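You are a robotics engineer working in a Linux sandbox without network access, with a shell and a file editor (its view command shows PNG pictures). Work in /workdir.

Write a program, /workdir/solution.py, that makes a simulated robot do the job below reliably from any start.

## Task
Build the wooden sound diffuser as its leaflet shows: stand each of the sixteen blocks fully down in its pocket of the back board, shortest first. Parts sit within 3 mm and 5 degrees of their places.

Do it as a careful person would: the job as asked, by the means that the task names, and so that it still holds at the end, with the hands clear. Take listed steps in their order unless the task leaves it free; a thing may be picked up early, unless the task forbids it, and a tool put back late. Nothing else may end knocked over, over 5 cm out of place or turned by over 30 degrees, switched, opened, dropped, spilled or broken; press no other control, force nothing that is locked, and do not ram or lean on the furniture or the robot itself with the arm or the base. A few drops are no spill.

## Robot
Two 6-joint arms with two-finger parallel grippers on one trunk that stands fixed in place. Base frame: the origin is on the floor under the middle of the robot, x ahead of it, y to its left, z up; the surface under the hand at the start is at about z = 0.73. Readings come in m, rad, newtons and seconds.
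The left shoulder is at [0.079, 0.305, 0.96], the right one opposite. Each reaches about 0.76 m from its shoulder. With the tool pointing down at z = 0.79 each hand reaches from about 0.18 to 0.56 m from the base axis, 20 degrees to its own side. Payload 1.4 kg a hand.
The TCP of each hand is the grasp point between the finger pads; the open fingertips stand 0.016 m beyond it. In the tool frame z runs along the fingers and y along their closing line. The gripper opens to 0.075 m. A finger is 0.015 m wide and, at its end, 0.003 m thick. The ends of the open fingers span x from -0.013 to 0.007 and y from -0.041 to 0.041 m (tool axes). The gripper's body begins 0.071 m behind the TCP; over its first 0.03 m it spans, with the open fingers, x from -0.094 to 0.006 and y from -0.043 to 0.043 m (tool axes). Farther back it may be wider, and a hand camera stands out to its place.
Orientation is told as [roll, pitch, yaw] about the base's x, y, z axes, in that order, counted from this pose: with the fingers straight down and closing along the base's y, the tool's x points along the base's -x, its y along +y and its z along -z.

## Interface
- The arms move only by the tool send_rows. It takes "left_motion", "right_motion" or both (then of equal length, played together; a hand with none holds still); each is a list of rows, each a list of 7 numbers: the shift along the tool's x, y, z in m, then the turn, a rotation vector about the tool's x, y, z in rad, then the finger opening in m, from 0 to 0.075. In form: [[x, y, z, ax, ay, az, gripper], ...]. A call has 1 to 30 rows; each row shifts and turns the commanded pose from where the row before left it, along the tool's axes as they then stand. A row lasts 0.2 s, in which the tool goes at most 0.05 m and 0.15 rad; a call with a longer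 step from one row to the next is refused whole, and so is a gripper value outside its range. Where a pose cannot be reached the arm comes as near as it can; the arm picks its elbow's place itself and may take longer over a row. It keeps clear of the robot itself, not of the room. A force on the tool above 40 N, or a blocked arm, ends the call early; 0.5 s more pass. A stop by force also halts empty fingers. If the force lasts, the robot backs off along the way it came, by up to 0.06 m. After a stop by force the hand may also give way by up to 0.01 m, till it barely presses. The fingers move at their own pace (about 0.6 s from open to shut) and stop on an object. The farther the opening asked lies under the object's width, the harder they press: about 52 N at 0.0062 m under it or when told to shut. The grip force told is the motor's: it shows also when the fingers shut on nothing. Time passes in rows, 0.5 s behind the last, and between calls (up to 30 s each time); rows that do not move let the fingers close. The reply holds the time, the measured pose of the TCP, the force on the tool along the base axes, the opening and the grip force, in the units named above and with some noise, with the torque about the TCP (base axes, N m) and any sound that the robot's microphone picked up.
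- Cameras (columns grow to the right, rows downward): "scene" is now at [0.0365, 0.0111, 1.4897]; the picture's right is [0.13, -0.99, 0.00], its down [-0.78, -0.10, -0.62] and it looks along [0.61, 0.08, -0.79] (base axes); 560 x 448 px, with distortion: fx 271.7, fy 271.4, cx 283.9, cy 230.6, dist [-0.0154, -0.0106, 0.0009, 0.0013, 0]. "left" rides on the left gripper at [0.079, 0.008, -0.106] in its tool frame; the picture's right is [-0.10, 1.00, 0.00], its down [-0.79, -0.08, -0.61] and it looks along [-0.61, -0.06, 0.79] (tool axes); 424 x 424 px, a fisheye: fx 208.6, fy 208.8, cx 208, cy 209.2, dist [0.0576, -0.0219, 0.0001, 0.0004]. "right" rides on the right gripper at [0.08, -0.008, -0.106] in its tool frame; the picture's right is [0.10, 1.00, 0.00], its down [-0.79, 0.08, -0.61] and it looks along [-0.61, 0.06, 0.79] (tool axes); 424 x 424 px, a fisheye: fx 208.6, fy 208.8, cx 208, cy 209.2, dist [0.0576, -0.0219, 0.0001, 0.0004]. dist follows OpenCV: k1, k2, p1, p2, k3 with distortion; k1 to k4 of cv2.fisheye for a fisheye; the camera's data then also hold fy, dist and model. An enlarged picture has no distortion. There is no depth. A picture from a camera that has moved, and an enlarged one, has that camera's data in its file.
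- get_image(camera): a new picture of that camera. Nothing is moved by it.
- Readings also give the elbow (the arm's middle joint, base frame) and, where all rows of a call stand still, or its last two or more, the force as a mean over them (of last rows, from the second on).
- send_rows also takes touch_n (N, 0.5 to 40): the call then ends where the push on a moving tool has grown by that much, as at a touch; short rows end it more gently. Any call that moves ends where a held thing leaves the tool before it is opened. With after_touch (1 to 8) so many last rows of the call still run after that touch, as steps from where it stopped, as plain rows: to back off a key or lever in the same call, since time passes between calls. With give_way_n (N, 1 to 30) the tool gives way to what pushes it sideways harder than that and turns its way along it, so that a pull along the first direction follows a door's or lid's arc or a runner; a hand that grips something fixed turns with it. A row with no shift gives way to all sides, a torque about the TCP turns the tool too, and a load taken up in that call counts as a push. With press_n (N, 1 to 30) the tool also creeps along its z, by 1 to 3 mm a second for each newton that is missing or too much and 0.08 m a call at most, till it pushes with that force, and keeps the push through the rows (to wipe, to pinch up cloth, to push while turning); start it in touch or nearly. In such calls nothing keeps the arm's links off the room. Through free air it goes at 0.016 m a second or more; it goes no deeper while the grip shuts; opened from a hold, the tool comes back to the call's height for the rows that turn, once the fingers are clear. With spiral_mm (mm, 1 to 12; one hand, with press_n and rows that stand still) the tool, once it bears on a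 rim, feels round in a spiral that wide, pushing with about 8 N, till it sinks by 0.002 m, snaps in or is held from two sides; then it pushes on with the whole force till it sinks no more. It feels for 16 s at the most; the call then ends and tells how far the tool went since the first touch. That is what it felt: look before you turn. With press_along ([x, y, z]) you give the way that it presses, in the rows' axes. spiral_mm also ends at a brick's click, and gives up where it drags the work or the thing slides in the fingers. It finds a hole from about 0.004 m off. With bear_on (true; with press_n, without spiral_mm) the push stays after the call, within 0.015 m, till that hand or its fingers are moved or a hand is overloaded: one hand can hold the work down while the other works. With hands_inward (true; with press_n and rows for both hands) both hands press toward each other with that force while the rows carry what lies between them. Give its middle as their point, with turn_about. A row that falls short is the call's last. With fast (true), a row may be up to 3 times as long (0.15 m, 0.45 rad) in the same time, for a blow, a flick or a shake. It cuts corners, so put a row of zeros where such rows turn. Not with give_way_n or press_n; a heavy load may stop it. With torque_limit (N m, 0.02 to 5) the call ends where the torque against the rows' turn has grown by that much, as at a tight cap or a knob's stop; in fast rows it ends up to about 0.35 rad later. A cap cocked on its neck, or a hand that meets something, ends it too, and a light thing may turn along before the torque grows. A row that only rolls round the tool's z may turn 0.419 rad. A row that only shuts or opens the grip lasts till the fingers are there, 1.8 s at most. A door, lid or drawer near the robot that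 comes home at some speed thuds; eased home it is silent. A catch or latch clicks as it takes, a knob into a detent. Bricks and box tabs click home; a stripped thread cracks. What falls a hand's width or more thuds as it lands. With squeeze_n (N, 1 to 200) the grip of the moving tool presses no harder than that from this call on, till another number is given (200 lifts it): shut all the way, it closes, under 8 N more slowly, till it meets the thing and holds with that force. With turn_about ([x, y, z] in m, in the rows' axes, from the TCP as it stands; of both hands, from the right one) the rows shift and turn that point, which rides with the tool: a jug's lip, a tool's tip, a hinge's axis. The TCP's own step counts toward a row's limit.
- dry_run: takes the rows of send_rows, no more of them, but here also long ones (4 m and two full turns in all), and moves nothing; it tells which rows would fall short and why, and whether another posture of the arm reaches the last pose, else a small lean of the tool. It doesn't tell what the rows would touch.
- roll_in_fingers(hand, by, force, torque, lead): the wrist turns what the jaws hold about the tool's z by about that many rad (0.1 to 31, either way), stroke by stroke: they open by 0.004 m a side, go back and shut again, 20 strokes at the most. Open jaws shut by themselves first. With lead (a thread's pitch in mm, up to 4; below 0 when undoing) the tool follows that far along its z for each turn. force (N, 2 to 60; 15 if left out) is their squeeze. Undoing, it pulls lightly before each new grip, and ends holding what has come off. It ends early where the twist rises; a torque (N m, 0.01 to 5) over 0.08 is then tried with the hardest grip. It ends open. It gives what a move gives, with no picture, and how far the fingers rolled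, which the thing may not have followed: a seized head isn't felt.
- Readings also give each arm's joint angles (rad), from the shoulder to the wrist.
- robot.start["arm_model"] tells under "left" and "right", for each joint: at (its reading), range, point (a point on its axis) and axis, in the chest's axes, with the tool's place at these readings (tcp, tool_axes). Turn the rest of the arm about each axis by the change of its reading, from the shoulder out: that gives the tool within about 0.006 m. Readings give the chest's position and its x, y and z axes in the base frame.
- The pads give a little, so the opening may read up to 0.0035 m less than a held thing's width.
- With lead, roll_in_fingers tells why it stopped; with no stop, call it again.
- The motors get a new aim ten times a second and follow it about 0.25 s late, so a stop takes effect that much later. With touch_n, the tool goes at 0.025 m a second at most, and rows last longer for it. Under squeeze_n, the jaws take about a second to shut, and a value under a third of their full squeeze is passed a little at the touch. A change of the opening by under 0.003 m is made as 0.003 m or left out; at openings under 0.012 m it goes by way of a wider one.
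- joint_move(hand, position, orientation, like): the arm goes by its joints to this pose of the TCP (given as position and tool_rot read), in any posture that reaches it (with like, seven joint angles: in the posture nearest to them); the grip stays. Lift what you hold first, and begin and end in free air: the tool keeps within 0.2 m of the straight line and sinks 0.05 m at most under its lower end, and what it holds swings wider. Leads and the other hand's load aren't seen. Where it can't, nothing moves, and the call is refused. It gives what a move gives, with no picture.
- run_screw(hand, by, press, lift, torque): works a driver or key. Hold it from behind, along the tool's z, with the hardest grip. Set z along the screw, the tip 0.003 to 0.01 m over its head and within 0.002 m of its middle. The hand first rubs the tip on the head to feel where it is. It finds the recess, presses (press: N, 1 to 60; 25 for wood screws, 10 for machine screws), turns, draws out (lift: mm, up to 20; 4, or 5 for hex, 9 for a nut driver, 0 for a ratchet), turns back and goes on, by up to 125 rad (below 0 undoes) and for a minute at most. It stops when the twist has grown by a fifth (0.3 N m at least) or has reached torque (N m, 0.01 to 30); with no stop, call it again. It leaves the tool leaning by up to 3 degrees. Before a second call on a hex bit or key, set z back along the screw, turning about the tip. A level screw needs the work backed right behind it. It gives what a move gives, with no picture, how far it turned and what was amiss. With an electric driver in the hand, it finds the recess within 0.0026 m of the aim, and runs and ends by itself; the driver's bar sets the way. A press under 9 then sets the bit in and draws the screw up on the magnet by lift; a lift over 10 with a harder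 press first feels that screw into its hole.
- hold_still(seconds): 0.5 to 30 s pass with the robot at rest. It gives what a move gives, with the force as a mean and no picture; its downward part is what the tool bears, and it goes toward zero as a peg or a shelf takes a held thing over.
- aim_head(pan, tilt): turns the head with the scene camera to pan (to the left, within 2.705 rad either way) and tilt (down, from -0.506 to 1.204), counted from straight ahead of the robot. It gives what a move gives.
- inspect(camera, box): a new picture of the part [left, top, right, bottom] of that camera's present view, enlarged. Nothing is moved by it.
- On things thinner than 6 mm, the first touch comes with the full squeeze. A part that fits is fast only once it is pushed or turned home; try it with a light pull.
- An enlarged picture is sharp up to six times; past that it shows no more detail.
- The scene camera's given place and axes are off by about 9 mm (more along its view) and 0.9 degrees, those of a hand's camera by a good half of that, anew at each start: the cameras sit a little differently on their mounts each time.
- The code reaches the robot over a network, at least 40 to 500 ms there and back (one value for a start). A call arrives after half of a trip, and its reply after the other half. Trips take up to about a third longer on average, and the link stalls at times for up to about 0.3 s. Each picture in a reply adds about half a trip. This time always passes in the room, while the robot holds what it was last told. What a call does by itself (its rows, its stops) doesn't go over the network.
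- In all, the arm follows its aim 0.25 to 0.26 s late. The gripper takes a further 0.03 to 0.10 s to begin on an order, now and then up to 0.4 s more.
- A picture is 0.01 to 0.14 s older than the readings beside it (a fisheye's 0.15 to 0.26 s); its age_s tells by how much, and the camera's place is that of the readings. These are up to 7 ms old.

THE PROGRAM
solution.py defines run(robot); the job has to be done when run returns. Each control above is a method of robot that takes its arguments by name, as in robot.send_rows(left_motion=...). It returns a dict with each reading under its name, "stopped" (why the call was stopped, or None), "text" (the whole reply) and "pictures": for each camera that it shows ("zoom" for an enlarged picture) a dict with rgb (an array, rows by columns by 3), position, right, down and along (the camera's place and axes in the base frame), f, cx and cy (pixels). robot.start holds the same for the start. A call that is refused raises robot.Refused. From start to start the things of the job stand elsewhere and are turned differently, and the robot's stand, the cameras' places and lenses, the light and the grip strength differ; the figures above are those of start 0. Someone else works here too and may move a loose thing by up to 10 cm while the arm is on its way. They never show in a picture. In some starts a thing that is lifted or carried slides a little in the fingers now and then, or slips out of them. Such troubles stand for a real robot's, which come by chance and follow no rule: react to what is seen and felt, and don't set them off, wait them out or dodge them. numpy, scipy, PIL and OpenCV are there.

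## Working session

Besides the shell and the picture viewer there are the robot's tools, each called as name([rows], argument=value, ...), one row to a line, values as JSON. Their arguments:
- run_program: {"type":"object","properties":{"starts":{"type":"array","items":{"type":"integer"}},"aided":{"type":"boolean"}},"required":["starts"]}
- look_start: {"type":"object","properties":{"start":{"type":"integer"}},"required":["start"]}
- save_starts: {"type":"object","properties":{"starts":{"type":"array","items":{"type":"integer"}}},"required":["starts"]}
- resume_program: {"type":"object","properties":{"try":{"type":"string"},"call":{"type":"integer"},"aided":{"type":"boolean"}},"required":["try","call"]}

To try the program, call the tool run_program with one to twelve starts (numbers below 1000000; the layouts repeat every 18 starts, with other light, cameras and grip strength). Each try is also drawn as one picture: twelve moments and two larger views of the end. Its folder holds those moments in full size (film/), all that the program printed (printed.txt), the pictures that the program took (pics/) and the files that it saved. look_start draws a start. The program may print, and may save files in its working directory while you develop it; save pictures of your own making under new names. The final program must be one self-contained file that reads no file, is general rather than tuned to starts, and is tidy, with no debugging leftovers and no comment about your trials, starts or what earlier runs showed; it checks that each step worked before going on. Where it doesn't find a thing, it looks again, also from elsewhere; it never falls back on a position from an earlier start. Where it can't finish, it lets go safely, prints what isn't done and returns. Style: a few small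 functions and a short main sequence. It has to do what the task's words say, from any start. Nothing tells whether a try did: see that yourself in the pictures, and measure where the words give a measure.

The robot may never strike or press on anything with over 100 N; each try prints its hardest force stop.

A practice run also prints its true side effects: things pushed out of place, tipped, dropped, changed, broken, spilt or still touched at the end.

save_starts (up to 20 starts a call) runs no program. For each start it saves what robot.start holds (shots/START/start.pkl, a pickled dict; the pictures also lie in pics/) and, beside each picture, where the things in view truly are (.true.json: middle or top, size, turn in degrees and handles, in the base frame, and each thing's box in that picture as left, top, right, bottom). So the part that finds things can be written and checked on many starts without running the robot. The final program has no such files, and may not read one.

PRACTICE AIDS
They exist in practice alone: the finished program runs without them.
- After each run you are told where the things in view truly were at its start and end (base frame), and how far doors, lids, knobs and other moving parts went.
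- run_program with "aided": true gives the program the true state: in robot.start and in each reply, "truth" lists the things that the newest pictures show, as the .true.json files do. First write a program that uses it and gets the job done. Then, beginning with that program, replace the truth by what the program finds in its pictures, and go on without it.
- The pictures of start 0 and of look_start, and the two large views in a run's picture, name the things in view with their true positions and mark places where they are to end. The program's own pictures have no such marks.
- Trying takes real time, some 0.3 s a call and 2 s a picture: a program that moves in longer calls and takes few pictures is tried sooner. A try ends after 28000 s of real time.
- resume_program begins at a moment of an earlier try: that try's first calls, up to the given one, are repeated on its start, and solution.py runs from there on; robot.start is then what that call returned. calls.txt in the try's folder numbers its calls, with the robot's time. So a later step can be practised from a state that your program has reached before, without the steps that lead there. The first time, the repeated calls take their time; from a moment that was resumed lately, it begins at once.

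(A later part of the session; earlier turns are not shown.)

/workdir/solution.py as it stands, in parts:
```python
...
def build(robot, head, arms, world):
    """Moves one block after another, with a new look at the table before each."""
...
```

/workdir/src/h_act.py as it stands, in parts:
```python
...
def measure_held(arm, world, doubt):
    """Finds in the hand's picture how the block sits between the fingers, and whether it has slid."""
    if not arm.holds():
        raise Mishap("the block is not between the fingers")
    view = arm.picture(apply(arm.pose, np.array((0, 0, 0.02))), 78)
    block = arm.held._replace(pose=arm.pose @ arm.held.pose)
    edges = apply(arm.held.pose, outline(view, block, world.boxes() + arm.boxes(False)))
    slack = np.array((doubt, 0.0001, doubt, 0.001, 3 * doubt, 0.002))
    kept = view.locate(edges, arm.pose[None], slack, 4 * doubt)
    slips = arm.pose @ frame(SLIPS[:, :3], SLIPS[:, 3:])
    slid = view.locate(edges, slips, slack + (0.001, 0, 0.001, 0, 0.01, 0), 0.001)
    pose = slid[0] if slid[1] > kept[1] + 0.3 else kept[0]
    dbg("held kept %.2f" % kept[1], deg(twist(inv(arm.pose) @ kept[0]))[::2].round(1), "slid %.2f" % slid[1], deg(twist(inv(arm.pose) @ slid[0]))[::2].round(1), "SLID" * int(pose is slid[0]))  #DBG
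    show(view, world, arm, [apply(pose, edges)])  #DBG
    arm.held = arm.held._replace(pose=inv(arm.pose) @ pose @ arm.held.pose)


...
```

run_program(starts=[54,55,56,57,59,60,62,64,65,68,70,71])

```text
start 54: the program ran to its end; ended at 1080 s after 634 calls; force stops 0; side effects: none; picture: runs/022_start54/film.png
truly, at the start (base frame, m): pale diffuser block middle [0.551, -0.213, 0.745], turned 97.0 degrees; pale diffuser block middle [0.586, -0.146, 0.745], turned -133.0 degrees; pale diffuser block middle [0.306, 0.13, 0.745], turned -100.0 degrees; pale diffuser block middle [0.592, -0.324, 0.745], turned 144.0 degrees; orange diffuser block middle [0.592, 0.196, 0.755], turned 45.0 degrees; orange diffuser block middle [0.454, -0.336, 0.755], turned 69.0 degrees; orange diffuser block middle [0.293, -0.2, 0.755], turned 63.0 degrees; orange diffuser block middle [0.327, 0.224, 0.755], turned -82.0 degrees; teal diffuser block middle [0.488, 0.133, 0.765], turned -56.0 degrees; teal diffuser block middle [0.46, -0.266, 0.765], turned -25.0 degrees; teal diffuser block middle [0.319, -0.296, 0.765], turned 146.0 degrees; teal diffuser block middle [0.494, 0.214, 0.765], turned 100.0 degrees; dark diffuser block middle [0.376, -0.213, 0.775], turned -95.0 degrees; dark diffuser block middle [0.562, 0.122, 0.775], turned -144.0 degrees; dark diffuser block middle [0.378, 0.118, 0.775], turned 22.0 degrees; dark diffuser block middle [0.574, 0.005, 0.775], turned -111.0 degrees
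truly, at the end (base frame, m): pale diffuser block middle [0.442, 0.02, 0.76], turned 180.0 degrees; pale diffuser block middle [0.488, -0.115, 0.76], turned -90.0 degrees; pale diffuser block middle [0.398, -0.024, 0.76], turned -90.0 degrees; pale diffuser block middle [0.353, -0.069, 0.76], turned -90.0 degrees; orange diffuser block middle [0.488, -0.025, 0.77], turned 0.0 degrees; orange diffuser block middle [0.398, -0.07, 0.77], turned 90.0 degrees; orange diffuser block middle [0.443, -0.114, 0.77], turned 0.0 degrees; orange diffuser block middle [0.353, 0.02, 0.77], turned -91.0 degrees; teal diffuser block middle [0.398, 0.02, 0.78], turned 180.0 degrees; teal diffuser block middle [0.488, -0.07, 0.78], turned 0.0 degrees; teal diffuser block middle [0.442, -0.025, 0.78], turned 90.0 degrees; teal diffuser block middle [0.353, -0.114, 0.78], turned 90.0 degrees; dark diffuser block middle [0.398, -0.115, 0.79], turned -90.0 degrees; dark diffuser block middle [0.353, -0.025, 0.79], turned 179.0 degrees; dark diffuser block middle [0.443, -0.07, 0.79], turned 0.0 degrees; dark diffuser block middle [0.488, 0.02, 0.79], turned -90.0 degrees
Trying anew: the block does not go into its pocket.
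Trying anew: the block is no longer where it was.
All sixteen blocks are in their pockets.

start 55: the program ran to its end; ended at 813 s after 490 calls; force stops 0; side effects: none; picture: runs/022_start55/film.png
truly, at the start (base frame, m): pale diffuser block middle [0.568, -0.334, 0.745], turned 166.0 degrees; pale diffuser block middle [0.431, 0.109, 0.745], turned -92.0 degrees; pale diffuser block middle [0.412, 0.19, 0.745], turned 89.0 degrees; pale diffuser block middle [0.594, -0.21, 0.745], turned -98.0 degrees; orange diffuser block middle [0.592, 0.147, 0.755], turned -146.0 degrees; orange diffuser block middle [0.304, -0.29, 0.755], turned -137.0 degrees; orange diffuser block middle [0.519, -0.205, 0.755], turned 3.0 degrees; orange diffuser block middle [0.588, 0.033, 0.755], turned -59.0 degrees; teal diffuser block middle [0.456, -0.235, 0.765], turned -161.0 degrees; teal diffuser block middle [0.379, -0.21, 0.765], turned 20.0 degrees; teal diffuser block middle [0.293, -0.212, 0.765], turned -73.0 degrees; teal diffuser block middle [0.302, 0.122, 0.765], turned 1.0 degrees; dark diffuser block middle [0.422, -0.32, 0.775], turned 14.0 degrees; dark diffuser block middle [0.362, 0.126, 0.775], turned 78.0 degrees; dark diffuser block middle [0.493, 0.133, 0.775], turned 8.0 degrees; dark diffuser block middle [0.567, -0.086, 0.775], turned -100.0 degrees
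truly, at the end (base frame, m): pale diffuser block middle [0.353, -0.069, 0.76], turned 90.0 degrees; pale diffuser block middle [0.398, -0.025, 0.76], turned 180.0 degrees; pale diffuser block middle [0.442, 0.02, 0.76], turned 0.0 degrees; pale diffuser block middle [0.487, -0.114, 0.76], turned -90.0 degrees; orange diffuser block middle [0.353, 0.02, 0.77], turned 90.0 degrees; orange diffuser block middle [0.442, -0.114, 0.77], turned -90.0 degrees; orange diffuser block middle [0.398, -0.07, 0.77], turned 90.0 degrees; orange diffuser block middle [0.487, -0.025, 0.77], turned -90.0 degrees; teal diffuser block middle [0.443, -0.025, 0.78], turned 180.0 degrees; teal diffuser block middle [0.353, -0.114, 0.78], turned 0.0 degrees; teal diffuser block middle [0.398, 0.02, 0.78], turned 0.0 degrees; teal diffuser block middle [0.487, -0.069, 0.78], turned 0.0 degrees; dark diffuser block middle [0.443, -0.069, 0.79], turned 90.0 degrees; dark diffuser block middle [0.353, -0.025, 0.79], turned 0.0 degrees; dark diffuser block middle [0.487, 0.02, 0.79], turned 0.0 degrees; dark diffuser block middle [0.397, -0.114, 0.79], turned 0.0 degrees
All sixteen blocks are in their pockets.

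start 56: the program ran to its end; ended at 757 s after 457 calls; force stops 0; side effects: none; picture: runs/022_start56/film.png
truly, at the start (base frame, m): pale diffuser block middle [0.576, -0.211, 0.745], turned 51.0 degrees; pale diffuser block middle [0.398, 0.113, 0.745], turned 101.0 degrees; pale diffuser block middle [0.587, 0.103, 0.745], turned -160.0 degrees; pale diffuser block middle [0.59, -0.318, 0.745], turned -164.0 degrees; orange diffuser block middle [0.476, 0.185, 0.755], turned -71.0 degrees; orange diffuser block middle [0.462, -0.213, 0.755], turned 164.0 degrees; orange diffuser block middle [0.326, -0.32, 0.755], turned 143.0 degrees; orange diffuser block middle [0.374, 0.205, 0.755], turned 32.0 degrees; teal diffuser block middle [0.581, 0.0, 0.765], turned 51.0 degrees; teal diffuser block middle [0.378, -0.228, 0.765], turned 175.0 degrees; teal diffuser block middle [0.298, -0.247, 0.765], turned -53.0 degrees; teal diffuser block middle [0.503, 0.112, 0.765], turned 3.0 degrees; dark diffuser block middle [0.429, -0.311, 0.775], turned -15.0 degrees; dark diffuser block middle [0.275, 0.12, 0.775], turned -173.0 degrees; dark diffuser block middle [0.266, 0.194, 0.775], turned 179.0 degrees; dark diffuser block middle [0.585, -0.085, 0.775], turned -91.0 degrees
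truly, at the end (base frame, m): pale diffuser block middle [0.442, 0.02, 0.76], turned 0.0 degrees; pale diffuser block middle [0.398, -0.025, 0.76], turned 90.0 degrees; pale diffuser block middle [0.353, -0.07, 0.76], turned 90.0 degrees; pale diffuser block middle [0.487, -0.114, 0.76], turned -90.0 degrees; orange diffuser block middle [0.487, -0.025, 0.77], turned 0.0 degrees; orange diffuser block middle [0.397, -0.07, 0.77], turned -90.0 degrees; orange diffuser block middle [0.443, -0.114, 0.77], turned -179.0 degrees; orange diffuser block middle [0.353, 0.02, 0.77], turned 0.0 degrees; teal diffuser block middle [0.443, -0.025, 0.78], turned 0.0 degrees; teal diffuser block middle [0.488, -0.069, 0.78], turned -90.0 degrees; teal diffuser block middle [0.353, -0.114, 0.78], turned -89.0 degrees; teal diffuser block middle [0.397, 0.02, 0.78], turned 0.0 degrees; dark diffuser block middle [0.443, -0.069, 0.79], turned -90.0 degrees; dark diffuser block middle [0.353, -0.025, 0.79], turned -180.0 degrees; dark diffuser block middle [0.488, 0.02, 0.79], turned -90.0 degrees; dark diffuser block middle [0.398, -0.114, 0.79], turned 0.0 degrees
Trying anew: the block is no longer where it was.
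All sixteen blocks are in their pockets.

start 57: the program ran to its end; ended at 1111 s after 581 calls; force stops 0; side effects: none; picture: runs/022_start57/film.png
truly, at the start (base frame, m): pale diffuser block middle [0.314, -0.106, 0.745], turned -77.0 degrees; pale diffuser block middle [0.477, 0.15, 0.745], turned -114.0 degrees; pale diffuser block middle [0.387, 0.221, 0.745], turned -116.0 degrees; pale diffuser block middle [0.48, -0.207, 0.745], turned 136.0 degrees; orange diffuser block middle [0.541, 0.267, 0.755], turned 25.0 degrees; orange diffuser block middle [0.622, -0.17, 0.755], turned -32.0 degrees; orange diffuser block middle [0.619, -0.28, 0.755], turned -120.0 degrees; orange diffuser block middle [0.627, 0.041, 0.755], turned -95.0 degrees; teal diffuser block middle [0.544, 0.2, 0.765], turned -96.0 degrees; teal diffuser block middle [0.367, 0.143, 0.765], turned -180.0 degrees; teal diffuser block middle [0.345, -0.219, 0.765], turned -73.0 degrees; teal diffuser block middle [0.632, 0.101, 0.765], turned -1.0 degrees; dark diffuser block middle [0.553, -0.166, 0.775], turned -19.0 degrees; dark diffuser block middle [0.477, 0.222, 0.775], turned -90.0 degrees; dark diffuser block middle [0.615, 0.224, 0.775], turned 66.0 degrees; dark diffuser block middle [0.634, -0.034, 0.775], turned -83.0 degrees
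truly, at the end (base frame, m): pale diffuser block middle [0.404, -0.019, 0.76], turned -90.0 degrees; pale diffuser block middle [0.492, 0.07, 0.76], turned 0.0 degrees; pale diffuser block middle [0.448, 0.025, 0.76], turned -180.0 degrees; pale diffuser block middle [0.537, -0.064, 0.76], turned 90.0 degrees; orange diffuser block middle [0.403, 0.07, 0.77], turned 0.0 degrees; orange diffuser block middle [0.448, -0.019, 0.77], turned 0.0 degrees; orange diffuser block middle [0.493, -0.064, 0.77], turned -90.0 degrees; orange diffuser block middle [0.538, 0.026, 0.77], turned -90.0 degrees; teal diffuser block middle [0.493, 0.025, 0.78], turned -89.0 degrees; teal diffuser block middle [0.448, 0.07, 0.78], turned -90.0 degrees; teal diffuser block middle [0.538, -0.019, 0.78], turned 0.0 degrees; teal diffuser block middle [0.403, -0.064, 0.78], turned -180.0 degrees; dark diffuser block middle [0.448, -0.064, 0.79], turned 1.0 degrees; dark diffuser block middle [0.403, 0.025, 0.79], turned -180.0 degrees; dark diffuser block middle [0.538, 0.07, 0.79], turned 91.0 degrees; dark diffuser block middle [0.493, -0.019, 0.79], turned -90.0 degrees
Trying anew: the block does not go into its pocket.
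All sixteen blocks are in their pockets.

start 59: the program ran to its end; ended at 831 s after 482 calls; force stops 0; side effects: none; picture: runs/022_start59/film.png
truly, at the start (base frame, m): pale diffuser block middle [0.508, -0.295, 0.745], turned -60.0 degrees; pale diffuser block middle [0.574, 0.223, 0.745], turned 75.0 degrees; pale diffuser block middle [0.358, 0.205, 0.745], turned -104.0 degrees; pale diffuser block middle [0.597, -0.168, 0.745], turned -97.0 degrees; orange diffuser block middle [0.566, 0.002, 0.755], turned 174.0 degrees; orange diffuser block middle [0.292, -0.37, 0.755], turned -105.0 degrees; orange diffuser block middle [0.3, -0.217, 0.755], turned -162.0 degrees; orange diffuser block middle [0.589, -0.238, 0.755], turned -112.0 degrees; teal diffuser block middle [0.487, 0.113, 0.765], turned -81.0 degrees; teal diffuser block middle [0.404, -0.32, 0.765], turned -71.0 degrees; teal diffuser block middle [0.292, -0.299, 0.765], turned 32.0 degrees; teal diffuser block middle [0.588, 0.097, 0.765], turned 132.0 degrees; dark diffuser block middle [0.432, -0.233, 0.775], turned -106.0 degrees; dark diffuser block middle [0.452, 0.209, 0.775], turned -87.0 degrees; dark diffuser block middle [0.286, 0.117, 0.775], turned 84.0 degrees; dark diffuser block middle [0.589, -0.081, 0.775], turned -122.0 degrees
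truly, at the end (base frame, m): pale diffuser block middle [0.488, -0.114, 0.76], turned 0.0 degrees; pale diffuser block middle [0.353, -0.07, 0.76], turned 0.0 degrees; pale diffuser block middle [0.398, -0.024, 0.76], turned -90.0 degrees; pale diffuser block middle [0.443, 0.02, 0.76], turned 180.0 degrees; orange diffuser block middle [0.488, -0.025, 0.77], turned -180.0 degrees; orange diffuser block middle [0.443, -0.114, 0.77], turned 180.0 degrees; orange diffuser block middle [0.398, -0.07, 0.77], turned -1.0 degrees; orange diffuser block middle [0.353, 0.02, 0.77], turned 0.0 degrees; teal diffuser block middle [0.398, 0.02, 0.78], turned -90.0 degrees; teal diffuser block middle [0.488, -0.069, 0.78], turned 90.0 degrees; teal diffuser block middle [0.443, -0.024, 0.78], turned 90.0 degrees; teal diffuser block middle [0.353, -0.114, 0.78], turned 90.0 degrees; dark diffuser block middle [0.443, -0.069, 0.79], turned -90.0 degrees; dark diffuser block middle [0.353, -0.025, 0.79], turned 180.0 degrees; dark diffuser block middle [0.398, -0.114, 0.79], turned 0.0 degrees; dark diffuser block middle [0.487, 0.02, 0.79], turned 180.0 degrees
Trying anew: the block is no longer where it was.
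All sixteen blocks are in their pockets.

start 60: the program ran to its end; ended at 1035 s after 508 calls; force stops 0; side effects: none; picture: runs/022_start60/film.png
truly, at the start (base frame, m): pale diffuser block middle [0.45, -0.273, 0.745], turned -147.0 degrees; pale diffuser block middle [0.469, 0.2, 0.745], turned -80.0 degrees; pale diffuser block middle [0.283, 0.119, 0.745], turned 66.0 degrees; pale diffuser block middle [0.372, -0.305, 0.745], turned -65.0 degrees; orange diffuser block middle [0.307, 0.186, 0.755], turned 5.0 degrees; orange diffuser block middle [0.358, -0.208, 0.755], turned -90.0 degrees; orange diffuser block middle [0.241, -0.206, 0.755], turned 5.0 degrees; orange diffuser block middle [0.5, 0.12, 0.755], turned -126.0 degrees; teal diffuser block middle [0.537, 0.203, 0.765], turned 98.0 degrees; teal diffuser block middle [0.226, -0.295, 0.765], turned -60.0 degrees; teal diffuser block middle [0.297, -0.276, 0.765], turned 112.0 degrees; teal diffuser block middle [0.52, 0.002, 0.765], turned 22.0 degrees; dark diffuser block middle [0.465, -0.193, 0.775], turned 111.0 degrees; dark diffuser block middle [0.378, 0.193, 0.775], turned 26.0 degrees; dark diffuser block middle [0.428, 0.129, 0.775], turned 171.0 degrees; dark diffuser block middle [0.529, -0.274, 0.775], turned 56.0 degrees
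truly, at the end (base frame, m): pale diffuser block middle [0.303, -0.069, 0.76], turned -90.0 degrees; pale diffuser block middle [0.438, -0.114, 0.76], turned 180.0 degrees; pale diffuser block middle [0.348, -0.025, 0.76], turned 90.0 degrees; pale diffuser block middle [0.393, 0.021, 0.76], turned 0.0 degrees; orange diffuser block middle [0.348, -0.069, 0.77], turned 0.0 degrees; orange diffuser block middle [0.393, -0.114, 0.77], turned -90.0 degrees; orange diffuser block middle [0.438, -0.024, 0.77], turned 90.0 degrees; orange diffuser block middle [0.303, 0.02, 0.77], turned -180.0 degrees; teal diffuser block middle [0.303, -0.114, 0.78], turned 0.0 degrees; teal diffuser block middle [0.392, -0.024, 0.78], turned -90.0 degrees; teal diffuser block middle [0.438, -0.069, 0.78], turned -180.0 degrees; teal diffuser block middle [0.348, 0.021, 0.78], turned 1.0 degrees; dark diffuser block middle [0.393, -0.069, 0.79], turned -180.0 degrees; dark diffuser block middle [0.303, -0.024, 0.79], turned -90.0 degrees; dark diffuser block middle [0.437, 0.02, 0.79], turned 180.0 degrees; dark diffuser block middle [0.347, -0.114, 0.79], turned 90.0 degrees
solution.py:235: RuntimeWarning: Mean of empty slice.
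  return (np.concatenate(scores) * weights).mean(1)
  ret = um.true_divide(
solution.py:280: RuntimeWarning: invalid value encountered in scalar divide
  fits.append((pose, agree.sum() / max(len(agree), len(edges) / 2)))
Trying anew: the block is no longer where it was.
All sixteen blocks are in their pockets.

start 62: the program ran to its end; ended at 1066 s after 586 calls; force stops 0; side effects: none; picture: runs/022_start62/film.png
truly, at the start (base frame, m): pale diffuser block middle [0.585, 0.03, 0.745], turned -11.0 degrees; pale diffuser block middle [0.43, 0.215, 0.745], turned -21.0 degrees; pale diffuser block middle [0.331, 0.118, 0.745], turned -131.0 degrees; pale diffuser block middle [0.577, -0.273, 0.745], turned -105.0 degrees; orange diffuser block middle [0.496, 0.128, 0.755], turned -55.0 degrees; orange diffuser block middle [0.591, -0.133, 0.755], turned -3.0 degrees; orange diffuser block middle [0.322, -0.205, 0.755], turned 178.0 degrees; orange diffuser block middle [0.564, -0.053, 0.755], turned -1.0 degrees; teal diffuser block middle [0.659, 0.221, 0.765], turned -128.0 degrees; teal diffuser block middle [0.29, -0.368, 0.765], turned 36.0 degrees; teal diffuser block middle [0.306, -0.299, 0.765], turned 113.0 degrees; teal diffuser block middle [0.602, 0.093, 0.765], turned -90.0 degrees; dark diffuser block middle [0.504, -0.269, 0.775], turned -141.0 degrees; dark diffuser block middle [0.405, 0.152, 0.775], turned -92.0 degrees; dark diffuser block middle [0.342, 0.201, 0.775], turned -13.0 degrees; dark diffuser block middle [0.596, 0.152, 0.775], turned -98.0 degrees
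truly, at the end (base frame, m): pale diffuser block middle [0.487, -0.114, 0.76], turned -90.0 degrees; pale diffuser block middle [0.353, -0.069, 0.76], turned 180.0 degrees; pale diffuser block middle [0.398, -0.024, 0.76], turned 0.0 degrees; pale diffuser block middle [0.442, 0.02, 0.76], turned -90.0 degrees; orange diffuser block middle [0.353, 0.02, 0.77], turned 0.0 degrees; orange diffuser block middle [0.488, -0.025, 0.77], turned 0.0 degrees; orange diffuser block middle [0.442, -0.114, 0.77], turned 89.0 degrees; orange diffuser block middle [0.398, -0.069, 0.77], turned 0.0 degrees; teal diffuser block middle [0.353, -0.115, 0.78], turned -180.0 degrees; teal diffuser block middle [0.443, -0.025, 0.78], turned 180.0 degrees; teal diffuser block middle [0.487, -0.069, 0.78], turned -90.0 degrees; teal diffuser block middle [0.398, 0.02, 0.78], turned 180.0 degrees; dark diffuser block middle [0.398, -0.114, 0.79], turned -180.0 degrees; dark diffuser block middle [0.487, 0.02, 0.79], turned -90.0 degrees; dark diffuser block middle [0.442, -0.07, 0.79], turned 180.0 degrees; dark diffuser block middle [0.353, -0.025, 0.79], turned -180.0 degrees
Trying anew: stopped in row 1 (left hand): the held thing left the tool; the commanded pose is now the measured one.
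All sixteen blocks are in their pockets.

start 64: the program ran to its end; ended at 917 s after 563 calls; force stops 0; side effects: none; picture: runs/022_start64/film.png
truly, at the start (base frame, m): pale diffuser block middle [0.514, -0.21, 0.745], turned -87.0 degrees; pale diffuser block middle [0.596, -0.061, 0.745], turned 27.0 degrees; pale diffuser block middle [0.338, 0.194, 0.745], turned 111.0 degrees; pale diffuser block middle [0.577, -0.179, 0.745], turned -157.0 degrees; orange diffuser block middle [0.427, 0.126, 0.755], turned -159.0 degrees; orange diffuser block middle [0.421, -0.196, 0.755], turned 24.0 degrees; orange diffuser block middle [0.283, -0.313, 0.755], turned 92.0 degrees; orange diffuser block middle [0.551, -0.274, 0.755], turned -119.0 degrees; teal diffuser block middle [0.602, 0.204, 0.765], turned -88.0 degrees; teal diffuser block middle [0.284, -0.208, 0.765], turned -61.0 degrees; teal diffuser block middle [0.39, -0.328, 0.765], turned -68.0 degrees; teal diffuser block middle [0.583, 0.084, 0.765], turned -74.0 degrees; dark diffuser block middle [0.462, -0.307, 0.775], turned -84.0 degrees; dark diffuser block middle [0.423, 0.204, 0.775], turned 142.0 degrees; dark diffuser block middle [0.528, 0.183, 0.775], turned 180.0 degrees; dark diffuser block middle [0.5, 0.115, 0.775], turned 55.0 degrees
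truly, at the end (base frame, m): pale diffuser block middle [0.353, -0.069, 0.76], turned -180.0 degrees; pale diffuser block middle [0.398, -0.024, 0.76], turned 90.0 degrees; pale diffuser block middle [0.442, 0.02, 0.76], turned 90.0 degrees; pale diffuser block middle [0.487, -0.114, 0.76], turned -179.0 degrees; orange diffuser block middle [0.488, -0.025, 0.77], turned 180.0 degrees; orange diffuser block middle [0.443, -0.114, 0.77], turned 90.0 degrees; orange diffuser block middle [0.398, -0.069, 0.77], turned -180.0 degrees; orange diffuser block middle [0.353, 0.02, 0.77], turned -90.0 degrees; teal diffuser block middle [0.353, -0.114, 0.78], turned 180.0 degrees; teal diffuser block middle [0.442, -0.024, 0.78], turned 1.0 degrees; teal diffuser block middle [0.488, -0.069, 0.78], turned 0.0 degrees; teal diffuser block middle [0.398, 0.02, 0.78], turned 180.0 degrees; dark diffuser block middle [0.443, -0.069, 0.79], turned 0.0 degrees; dark diffuser block middle [0.353, -0.025, 0.79], turned 89.0 degrees; dark diffuser block middle [0.398, -0.114, 0.79], turned -180.0 degrees; dark diffuser block middle [0.487, 0.02, 0.79], turned 0.0 degrees
Trying anew: the block does not go into its pocket.
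All sixteen blocks are in their pockets.

start 65: the program ran to its end; ended at 1096 s after 584 calls; force stops 0; side effects: none; picture: runs/022_start65/film.png
truly, at the start (base frame, m): pale diffuser block middle [0.455, -0.196, 0.745], turned -22.0 degrees; pale diffuser block middle [0.285, 0.128, 0.745], turned 19.0 degrees; pale diffuser block middle [0.649, 0.191, 0.745], turned 162.0 degrees; pale diffuser block middle [0.579, -0.158, 0.745], turned -167.0 degrees; orange diffuser block middle [0.578, -0.063, 0.755], turned 163.0 degrees; orange diffuser block middle [0.536, -0.271, 0.755], turned -72.0 degrees; orange diffuser block middle [0.322, -0.315, 0.755], turned 55.0 degrees; orange diffuser block middle [0.34, 0.194, 0.755], turned 87.0 degrees; teal diffuser block middle [0.403, 0.209, 0.765], turned 109.0 degrees; teal diffuser block middle [0.285, -0.235, 0.765], turned -80.0 degrees; teal diffuser block middle [0.459, -0.271, 0.765], turned 32.0 degrees; teal diffuser block middle [0.578, 0.076, 0.765], turned -53.0 degrees; dark diffuser block middle [0.576, -0.337, 0.775], turned -6.0 degrees; dark diffuser block middle [0.493, 0.198, 0.775], turned -61.0 degrees; dark diffuser block middle [0.371, 0.123, 0.775], turned -92.0 degrees; dark diffuser block middle [0.478, 0.122, 0.775], turned -167.0 degrees
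truly, at the end (base frame, m): pale diffuser block middle [0.353, -0.07, 0.76], turned -90.0 degrees; pale diffuser block middle [0.399, -0.025, 0.76], turned 90.0 degrees; pale diffuser block middle [0.443, 0.02, 0.76], turned 180.0 degrees; pale diffuser block middle [0.488, -0.115, 0.76], turned 180.0 degrees; orange diffuser block middle [0.488, -0.025, 0.77], turned -180.0 degrees; orange diffuser block middle [0.398, -0.07, 0.77], turned 0.0 degrees; orange diffuser block middle [0.443, -0.114, 0.77], turned 0.0 degrees; orange diffuser block middle [0.353, 0.02, 0.77], turned 89.0 degrees; teal diffuser block middle [0.398, 0.02, 0.78], turned 90.0 degrees; teal diffuser block middle [0.353, -0.115, 0.78], turned -91.0 degrees; teal diffuser block middle [0.488, -0.07, 0.78], turned 90.0 degrees; teal diffuser block middle [0.443, -0.025, 0.78], turned -91.0 degrees; dark diffuser block middle [0.443, -0.07, 0.79], turned 0.0 degrees; dark diffuser block middle [0.398, -0.115, 0.79], turned -90.0 degrees; dark diffuser block middle [0.353, -0.025, 0.79], turned 180.0 degrees; dark diffuser block middle [0.488, 0.019, 0.79], turned 90.0 degrees
Trying anew: the block is no longer where it was.
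Trying anew: the block is no longer where it was.
Trying anew: the block does not go into its pocket.
All sixteen blocks are in their pockets.

start 68: the program ran to its end; ended at 755 s after 445 calls; force stops 0; side effects: none; picture: runs/022_start68/film.png
truly, at the start (base frame, m): pale diffuser block middle [0.384, -0.2, 0.745], turned -86.0 degrees; pale diffuser block middle [0.268, 0.197, 0.745], turned 70.0 degrees; pale diffuser block middle [0.311, 0.112, 0.745], turned -109.0 degrees; pale diffuser block middle [0.456, -0.2, 0.745], turned 118.0 degrees; orange diffuser block middle [0.51, 0.18, 0.755], turned -62.0 degrees; orange diffuser block middle [0.432, -0.314, 0.755], turned 0.0 degrees; orange diffuser block middle [0.305, -0.362, 0.755], turned 46.0 degrees; orange diffuser block middle [0.491, 0.114, 0.755], turned -176.0 degrees; teal diffuser block middle [0.617, 0.214, 0.765], turned 8.0 degrees; teal diffuser block middle [0.574, -0.295, 0.765], turned 113.0 degrees; teal diffuser block middle [0.306, -0.224, 0.765], turned -162.0 degrees; teal diffuser block middle [0.583, -0.015, 0.765], turned 77.0 degrees; dark diffuser block middle [0.5, -0.286, 0.775], turned -4.0 degrees; dark diffuser block middle [0.425, 0.201, 0.775], turned -146.0 degrees; dark diffuser block middle [0.407, 0.116, 0.775], turned 169.0 degrees; dark diffuser block middle [0.557, -0.222, 0.775], turned 61.0 degrees
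truly, at the end (base frame, m): pale diffuser block middle [0.488, -0.114, 0.76], turned -90.0 degrees; pale diffuser block middle [0.443, 0.02, 0.76], turned -91.0 degrees; pale diffuser block middle [0.353, -0.069, 0.76], turned 91.0 degrees; pale diffuser block middle [0.398, -0.025, 0.76], turned -89.0 degrees; orange diffuser block middle [0.353, 0.02, 0.77], turned -91.0 degrees; orange diffuser block middle [0.488, -0.024, 0.77], turned 0.0 degrees; orange diffuser block middle [0.443, -0.114, 0.77], turned 0.0 degrees; orange diffuser block middle [0.398, -0.07, 0.77], turned 90.0 degrees; teal diffuser block middle [0.398, 0.02, 0.78], turned -90.0 degrees; teal diffuser block middle [0.487, -0.069, 0.78], turned 90.0 degrees; teal diffuser block middle [0.442, -0.025, 0.78], turned -179.0 degrees; teal diffuser block middle [0.353, -0.114, 0.78], turned 0.0 degrees; dark diffuser block middle [0.398, -0.114, 0.79], turned 0.0 degrees; dark diffuser block middle [0.353, -0.025, 0.79], turned 180.0 degrees; dark diffuser block middle [0.487, 0.021, 0.79], turned -180.0 degrees; dark diffuser block middle [0.442, -0.07, 0.79], turned 90.0 degrees
All sixteen blocks are in their pockets.

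start 70: the program ran to its end; ended at 887 s after 473 calls; force stops 0; side effects: none; picture: runs/022_start70/film.png
truly, at the start (base frame, m): pale diffuser block middle [0.455, -0.312, 0.745], turned -179.0 degrees; pale diffuser block middle [0.557, 0.12, 0.745], turned 87.0 degrees; pale diffuser block middle [0.507, 0.204, 0.745], turned -145.0 degrees; pale diffuser block middle [0.638, -0.133, 0.745], turned -63.0 degrees; orange diffuser block middle [0.347, 0.121, 0.755], turned 176.0 degrees; orange diffuser block middle [0.56, -0.252, 0.755], turned -89.0 degrees; orange diffuser block middle [0.376, -0.224, 0.755], turned -119.0 degrees; orange diffuser block middle [0.621, -0.035, 0.755], turned -114.0 degrees; teal diffuser block middle [0.623, 0.123, 0.765], turned 19.0 degrees; teal diffuser block middle [0.496, -0.215, 0.765], turned -13.0 degrees; teal diffuser block middle [0.38, -0.313, 0.765], turned -127.0 degrees; teal diffuser block middle [0.413, 0.204, 0.765], turned 159.0 degrees; dark diffuser block middle [0.577, -0.316, 0.775], turned -37.0 degrees; dark diffuser block middle [0.486, 0.129, 0.775], turned 144.0 degrees; dark diffuser block middle [0.41, 0.127, 0.775], turned -72.0 degrees; dark diffuser block middle [0.705, -0.325, 0.775], turned -23.0 degrees
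truly, at the end (base frame, m): pale diffuser block middle [0.538, -0.114, 0.76], turned 180.0 degrees; pale diffuser block middle [0.492, 0.02, 0.76], turned 91.0 degrees; pale diffuser block middle [0.447, -0.025, 0.76], turned 90.0 degrees; pale diffuser block middle [0.403, -0.069, 0.76], turned -180.0 degrees; orange diffuser block middle [0.492, -0.114, 0.77], turned -180.0 degrees; orange diffuser block middle [0.448, -0.069, 0.77], turned -90.0 degrees; orange diffuser block middle [0.403, 0.02, 0.77], turned -90.0 degrees; orange diffuser block middle [0.538, -0.025, 0.77], turned -90.0 degrees; teal diffuser block middle [0.492, -0.025, 0.78], turned 0.0 degrees; teal diffuser block middle [0.537, -0.069, 0.78], turned 0.0 degrees; teal diffuser block middle [0.403, -0.114, 0.78], turned -90.0 degrees; teal diffuser block middle [0.448, 0.02, 0.78], turned 90.0 degrees; dark diffuser block middle [0.448, -0.114, 0.79], turned 0.0 degrees; dark diffuser block middle [0.403, -0.025, 0.79], turned 90.0 degrees; dark diffuser block middle [0.492, -0.07, 0.79], turned -90.0 degrees; dark diffuser block middle [0.537, 0.02, 0.79], turned 90.0 degrees
All sixteen blocks are in their pockets.

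start 71: the program ran to its end; ended at 924 s after 536 calls; force stops 0; side effects: none; picture: runs/022_start71/film.png
truly, at the start (base frame, m): pale diffuser block middle [0.409, -0.206, 0.745], turned -84.0 degrees; pale diffuser block middle [0.329, 0.153, 0.745], turned -179.0 degrees; pale diffuser block middle [0.199, 0.214, 0.745], turned 0.0 degrees; pale diffuser block middle [0.49, -0.33, 0.745], turned 74.0 degrees; orange diffuser block middle [0.483, 0.036, 0.755], turned -155.0 degrees; orange diffuser block middle [0.255, -0.32, 0.755], turned 63.0 degrees; orange diffuser block middle [0.491, -0.26, 0.755], turned -137.0 degrees; orange diffuser block middle [0.493, 0.143, 0.755], turned 96.0 degrees; teal diffuser block middle [0.397, 0.13, 0.765], turned -98.0 degrees; teal diffuser block middle [0.356, -0.294, 0.765], turned 34.0 degrees; teal diffuser block middle [0.26, -0.235, 0.765], turned -5.0 degrees; teal diffuser block middle [0.456, 0.204, 0.765], turned -7.0 degrees; dark diffuser block middle [0.338, -0.215, 0.775], turned -96.0 degrees; dark diffuser block middle [0.483, -0.091, 0.775], turned 120.0 degrees; dark diffuser block middle [0.259, 0.134, 0.775], turned 170.0 degrees; dark diffuser block middle [0.483, -0.163, 0.775], turned -65.0 degrees
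truly, at the end (base frame, m): pale diffuser block middle [0.253, -0.069, 0.76], turned 0.0 degrees; pale diffuser block middle [0.343, 0.02, 0.76], turned 90.0 degrees; pale diffuser block middle [0.298, -0.025, 0.76], turned 0.0 degrees; pale diffuser block middle [0.387, -0.114, 0.76], turned 90.0 degrees; orange diffuser block middle [0.387, -0.025, 0.77], turned -180.0 degrees; orange diffuser block middle [0.253, 0.021, 0.77], turned 90.0 degrees; orange diffuser block middle [0.343, -0.114, 0.77], turned -91.0 degrees; orange diffuser block middle [0.298, -0.069, 0.77], turned 90.0 degrees; teal diffuser block middle [0.253, -0.114, 0.78], turned 180.0 degrees; teal diffuser block middle [0.388, -0.07, 0.78], turned -180.0 degrees; teal diffuser block middle [0.343, -0.024, 0.78], turned -90.0 degrees; teal diffuser block middle [0.298, 0.02, 0.78], turned 0.0 degrees; dark diffuser block middle [0.343, -0.069, 0.79], turned -90.0 degrees; dark diffuser block middle [0.298, -0.114, 0.79], turned 90.0 degrees; dark diffuser block middle [0.253, -0.025, 0.79], turned 90.0 degrees; dark diffuser block middle [0.387, 0.02, 0.79], turned 0.0 degrees
solution.py:235: RuntimeWarning: Mean of empty slice.
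  return (np.concatenate(scores) * weights).mean(1)
  ret = um.true_divide(
solution.py:280: RuntimeWarning: invalid value encountered in scalar divide
  fits.append((pose, agree.sum() / max(len(agree), len(edges) / 2)))
All sixteen blocks are in their pockets.
```

```bash
cd /workdir; cp solution.py dev/sol_022.py
dev/ev 022
```

```text
== 022_start54 rim 14 slid 4 relays 1 high 0 doubt 2
269 p53 MISHAP the block does not go into its pocket
296 p59 LOST pale [0.6 -0.13 0.74]
296 p59 MISHAP the block is no longer where it was
354 p72 MOVE pale right None 4.5 [0.6 -0.31 0.74] lean 30 DIAG [0.59 -0.18]
== 022_start55 rim 2 slid 2 relays 1 high 0 doubt 0
== 022_start56 rim 1 slid 2 relays 0 high 0 doubt 1
187 p43 LOST pale [0.58 0.08 0.74]
187 p43 MISHAP the block is no longer where it was
== 022_start57 rim 6 slid 2 relays 2 high 0 doubt 4
376 p72 LOST orange [0.61 -0.17 0.75]
823 p150 MISHAP the block does not go into its pocket
== 022_start59 rim 2 slid 0 relays 0 high 0 doubt 2
227 p49 LOST orange [0.29 -0.37 0.75]
227 p49 MISHAP the block is no longer where it was
== 022_start60 rim 3 slid 0 relays 1 high 0 doubt 6
355 p64 LOST orange [0.36 -0.22 0.75]
355 p64 MISHAP the block is no longer where it was
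== 022_start62 rim 5 slid 1 relays 3 high 0 doubt 0
226 p44 MOVE pale right None 6.1 [0.58 0.02 0.74] lean 35 DIAG [0.41 -0.23]
353 p67 confirm 0 ['7:0.57/0.62/0.8']
806 p150 RESET [1.5 -0.2 0.1 0. 0.3 -0.]
806 p150 MISHAP stopped in row 1 (left hand): the held thing left the tool; the commanded pose is now the measured one
== 022_start64 rim 8 slid 4 relays 0 high 0 doubt 0
770 p158 MISHAP the block does not go into its pocket
== 022_start65 rim 8 slid 4 relays 1 high 0 doubt 9
326 p62 LOST orange [0.33 -0.31 0.76]
326 p62 MISHAP the block is no longer where it was
477 p95 LOST orange [0.55 -0.27 0.75]
477 p95 MISHAP the block is no longer where it was
972 p189 MISHAP the block does not go into its pocket
1038 p201 confirm 0 ['0:0.57/0.69/1.2']
== 022_start68 rim 0 slid 1 relays 0 high 0 doubt 0
== 022_start70 rim 0 slid 1 relays 1 high 0 doubt 0
187 p38 MOVE pale right None 7.1 [0.65 -0.12 0.74] lean 40 DIAG [0.5 -0.31]
== 022_start71 rim 2 slid 2 relays 2 high 0 doubt 0
361 p79 confirm 0 ['12:0.57/0.69/0.3']
```

```bash
cd /workdir && for s in 54 57 64 65; do n=$(grep -n "MISHAP the block does not go" runs/022_start$s/dbg.txt | head -1 | cut -d: -f1); m=$(head -$n runs/022_start$s/dbg.txt | grep -n MOVE | tail -1 | cut -d: -f1); echo "== $s"; dev/lg 022_start$s | sed -n "${m},${n}p" | grep -v "look\|travel\|gap\|trim" | sed 's/held kept/hk/' | cut -c1-110; done
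```

```text
== 54
130 p29 MOVE pale right 3 1.1 [0.6 -0.13 0.74] lean 25 [0.5 -0.1]
141 p31 margin 0.016 at grasp [6. 1.4 4.9 -0.2 0.5 0.1]
145 p32 hk 0.80 [-2.5 -0.2 0.1] slid 1.00 [-6.3 3.1 1.1] 
149 p34 hk 0.44 [0.2 0.1 0.] slid 1.00 [-2.4 1.3 1.4] SLID
158 p35 hover [3.1 1.4 6. 0.5 -0.8 0.1] landed [-0. -0.1 -2.5]
160 p35 RIM [0.4 -0.4 -7.8 -0. 0.1 -0.1]
162 p35 RIM [0.5 -1. -8.2 -0.1 0.1 -0.1]
165 p37 hk 0.95 [0. 0. 0.1] slid 1.00 [-0.6 0.9 0.1] 
171 p38 hover [2.6 1.3 7. 0.3 -0.7 -0.1] landed [-0.4 -0.2 -1.4]
174 p38 RIM [0.4 0.1 -7.4 0. 0.1 -0.1]
176 p38 RIM [0.4 0.3 -7.9 0. 0.1 -0.1]
178 p40 hk 0.95 [-0.1 0.1 0.1] slid 0.95 [-0.1 0.1 0.3] 
195 p41 hover [2.3 0.9 5.3 0.7 -0.6 0.1] landed [-0.1 -0.3 -1.]
197 p41 RIM [1.2 -0.6 -7.5 0. -0.1 -0.1]
199 p41 RIM [1.4 -0.9 -8. 0. -0.1 -0.1]
202 p43 hk 1.00 [0. 0. 0.1] slid 1.00 [0. -0. 0.3] 
218 p44 hover [2.2 1.5 5.5 0.8 -0.4 0.1] landed [-0.1 0.2 -0.2]
221 p44 RIM [1.8 0.2 -1.2 0.4 0.2 -0.1]
223 p46 hk 1.00 [-0.1 0.2 0.1] slid 1.00 [-0.5 0.7 0.1] 
231 p47 hover [2.5 0.9 6.1 1.1 -0. -0.2] landed [1.2 0.1 -1.]
234 p47 RIM [1.3 -1.3 -7.3 0.7 0.4 -0.4]
236 p47 RIM [1.4 -1.4 -7.8 0.5 0.3 -0.5]
238 p49 hk 1.00 [0. -0.1 0.1] slid 1.00 [0. -0.1 0.2] 
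249 p50 hover [2.8 1.5 7. 1. -0.2 0.] landed [0.2 0.2 -0.1]
251 p50 RIM [1.4 0.5 -2.2 0.3 0.3 -0.2]
254 p52 hk 1.00 [-0.4 0.7 0.] slid 1.00 [-0.6 1. 0.1] 
264 p53 hover [4.3 2.2 9.2 0.3 -1. -0.1] landed [0.8 0.9 -0.7]
266 p53 RIM [1.1 0.4 -1.7 -0.1 -0.1 -0.]
269 p53 MISHAP the block does not go into its pocket
== 57
683 p126 MOVE teal right 2 1.6 [0.33 -0.22 0.76] lean 30 [0.53 -0.02]
693 p128 margin 0.016 at grasp [4.1 -0.9 1.8 0.4 0.6 -0.1]
697 p129 hk 0.90 [-0.3 -0.4 0.1] slid 0.95 [-1.1 0.3 0.9] 
704 p131 hk 0.95 [0. -0.1 0.] slid 1.00 [-0.3 0. 0.5] 
720 p132 hover [2.3 1.9 6.3 0.4 -0.3 -0.1] landed [0.4 0.1 -0.]
723 p132 RIM [1.1 -0.6 -1. -0.1 0.1 -0.1]
725 p134 hk 0.95 [-0.1 -0. 0.2] slid 0.95 [-0.4 0.2 0.5] 
742 p135 hover [0.1 -0. 0.9 0.1 0.3 -0.1] landed [0. -0.1 0.8]
744 p135 RIM [2.7 1. -1. 0.2 -0.2 -0.1]
746 p137 hk 0.95 [-0.1 0. 0.1] slid 0.95 [-0.3 0.2 0.4] 
752 p138 hover [1.2 0.7 2.1 0.4 -0.1 0.3] landed [1.3 0.7 1.8]
754 p138 RIM [2.9 0.4 -1.1 0.4 -0.5 0.2]
756 p140 hk 0.90 [-0.1 0.1 0.1] slid 0.95 [-0.3 0.4 0.4] 
771 p141 hover [2.6 2.1 8.1 0.3 -0.3 0.] landed [0.2 0.2 1.1]
774 p141 RIM [4.3 2.1 -0.1 0.2 -0.2 0.2]
776 p143 hk 0.95 [0.1 -0.6 0.1] slid 0.95 [0. -0.6 0.2] 
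786 p144 hover [1.8 1.6 6.4 1. 0.1 -0.1] landed [1.7 1.4 6.1]
788 p146 hk 0.95 [0. -0.1 0.] slid 0.95 [-0.1 -0. 0.1] 
801 p147 hover [3.6 2.2 10.1 0.9 -0.3 0.1] landed [0.5 0.2 0.7]
803 p147 RIM [1.1 1.6 0.5 0.4 0.3 0.1]
806 p149 hk 0.90 [0.3 -1.2 0.1] slid 0.90 [0.3 -1.2 0.2] 
821 p150 hover [3.1 2.3 9.9 0.3 -1. -0.1] landed [3. 1.9 9.5]
823 p150 MISHAP the block does not go into its pocket
== 64
633 p134 MOVE dark right 11 0.8 [0.47 -0.32 0.77] lean 15 [0.41 -0.12]
641 p136 margin 0.016 at grasp [0.7 0.4 -0.4 -0.1 0.2 -0.1]
645 p137 hk 0.75 [1.6 -0.6 -0.1] slid 1.00 [3.9 -4.5 -1.4] 
651 p139 hk 0.77 [-0.1 -0.3 0.] slid 0.95 [2.8 -3.8 -1.7] 
664 p140 hover [2.1 0.7 3.4 0.7 -0.1 -0.1] landed [-1.1 -0.8 -2.7]
666 p140 RIM [3.1 -1.1 -5. 0.4 0. -0.]
669 p142 hk 1.00 [-0.3 0.9 0.1] slid 1.00 [-1.2 1.2 2.3] 
681 p143 hover [2.6 1.2 5.4 0.5 -0.8 0.] landed [-0.8 -0.9 -1.6]
683 p143 RIM [0.8 -1.3 -3. -0.1 -0.2 0.1]
685 p145 hk 0.75 [0.1 1. 0.] slid 1.00 [-1.4 1.6 3.2] 
701 p146 hover [2.5 1.5 4.1 0.7 -0.3 0.1] landed [0.1 0.2 -2.3]
703 p146 RIM [0.4 0. -3. 0.2 0.4 0.1]
706 p148 hk 0.75 [-0.1 1.3 -0.] slid 1.00 [-1.4 2.2 1.6] 
714 p149 hover [1.3 0.7 2.2 0.8 0.3 0.2] landed [-1.1 -0.5 -2.7]
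716 p149 RIM [2.3 -0.7 -3.6 0.4 0.6 0.2]
718 p151 hk 0.69 [-0.1 1.5 0.] slid 1.00 [-2.7 2.9 4.9] SLID
729 p152 hover [5. 3.1 9.7 1.6 -0.9 -0.2] landed [4.6 2.7 9.]
731 p154 hk 1.00 [-0. 0. 0.] slid 1.00 [-0. 0. 0.1] 
745 p155 hover [2. 1.2 4.7 0.8 -0.3 0.] landed [-0.6 -0.3 -1.3]
747 p155 RIM [0.7 1.4 -2.3 0.3 0.2 0.1]
750 p157 hk 1.00 [-0.2 0.8 0.1] slid 1.00 [0.2 1. -1.2] 
766 p158 hover [1.1 0.6 2.3 -0.1 -0.4 0.2] landed [-0.1 0.4 -0.1]
768 p158 RIM [0.5 -1. -1.7 -0.3 -0.3 0.2]
770 p158 MISHAP the block does not go into its pocket
== 65
840 p165 MOVE dark left 0 1.0 [0.49 0.13 0.77] lean 25 [0.5 0.02]
850 p167 margin 0.016 at grasp [0.6 -0.7 -0.2 0. 0.2 -0.1]
855 p168 hk 1.00 [-1. -1.8 0.1] slid 1.00 [-0.7 -2.3 0.5] 
858 p170 hk 1.00 [0.1 -0. 0.] slid 1.00 [0.5 -0.5 0.3] 
876 p171 hover [0. 0.1 0.5 -0.4 -0.3 -0.1] landed [-0.4 -0.2 -0.]
878 p171 RIM [3.2 -1.3 -1.6 -0.7 -1.3 -0.2]
881 p173 hk 0.87 [0.5 -0. 0.1] slid 1.00 [-0.4 -0.8 4.] 
900 p174 hover [0.9 -0.9 3.9 -0. -0.3 -0.1] landed [-0.1 -0.7 -1.]
902 p174 RIM [1.2 -0.6 -2.3 0.1 -0.6 -0.6]
905 p176 hk 0.64 [0.6 0.2 0.] slid 0.93 [-1.3 0.3 4.7] 
915 p177 hover [0.9 -0.6 3. -0.3 -0.2 -0.1] landed [-0.1 0.2 -1.5]
918 p177 RIM [1.7 -0.4 -2.4 -0.2 -0.5 -0.6]
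920 p179 hk 0.64 [0.7 0.4 -0.] slid 0.93 [-1.8 1.5 3.7] 
930 p180 hover [1.7 -0.9 3.2 -0.1 -1. 0.2] landed [0.8 -0.2 -1.8]
933 p180 RIM [2.9 -1. -2.5 0.1 -0.9 -0.2]
935 p182 hk 0.73 [0.2 0.4 -0.] slid 0.93 [-3.1 1.6 6.4] 
943 p183 hover [2. -1.1 4.3 -0.3 -0.5 -0.3] landed [1.6 0.2 -1.4]
946 p183 RIM [1.5 -0.2 -2.5 -0.1 -0.9 -0.4]
948 p185 hk 0.56 [-0. 1. 0.] slid 1.00 [-4. 2.7 7.1] SLID
962 p186 hover [2.3 -1.7 7. -0.9 -0.3 0.] landed [2.3 -1.4 6.6]
964 p188 hk 0.93 [0.1 -0.1 0.1] slid 0.93 [0.1 -0.1 0.2] 
970 p189 hover [2.1 -1.2 5.4 -0.3 -0.4 -0.] landed [2.4 -1.3 1.1]
972 p189 MISHAP the block does not go into its pocket
```

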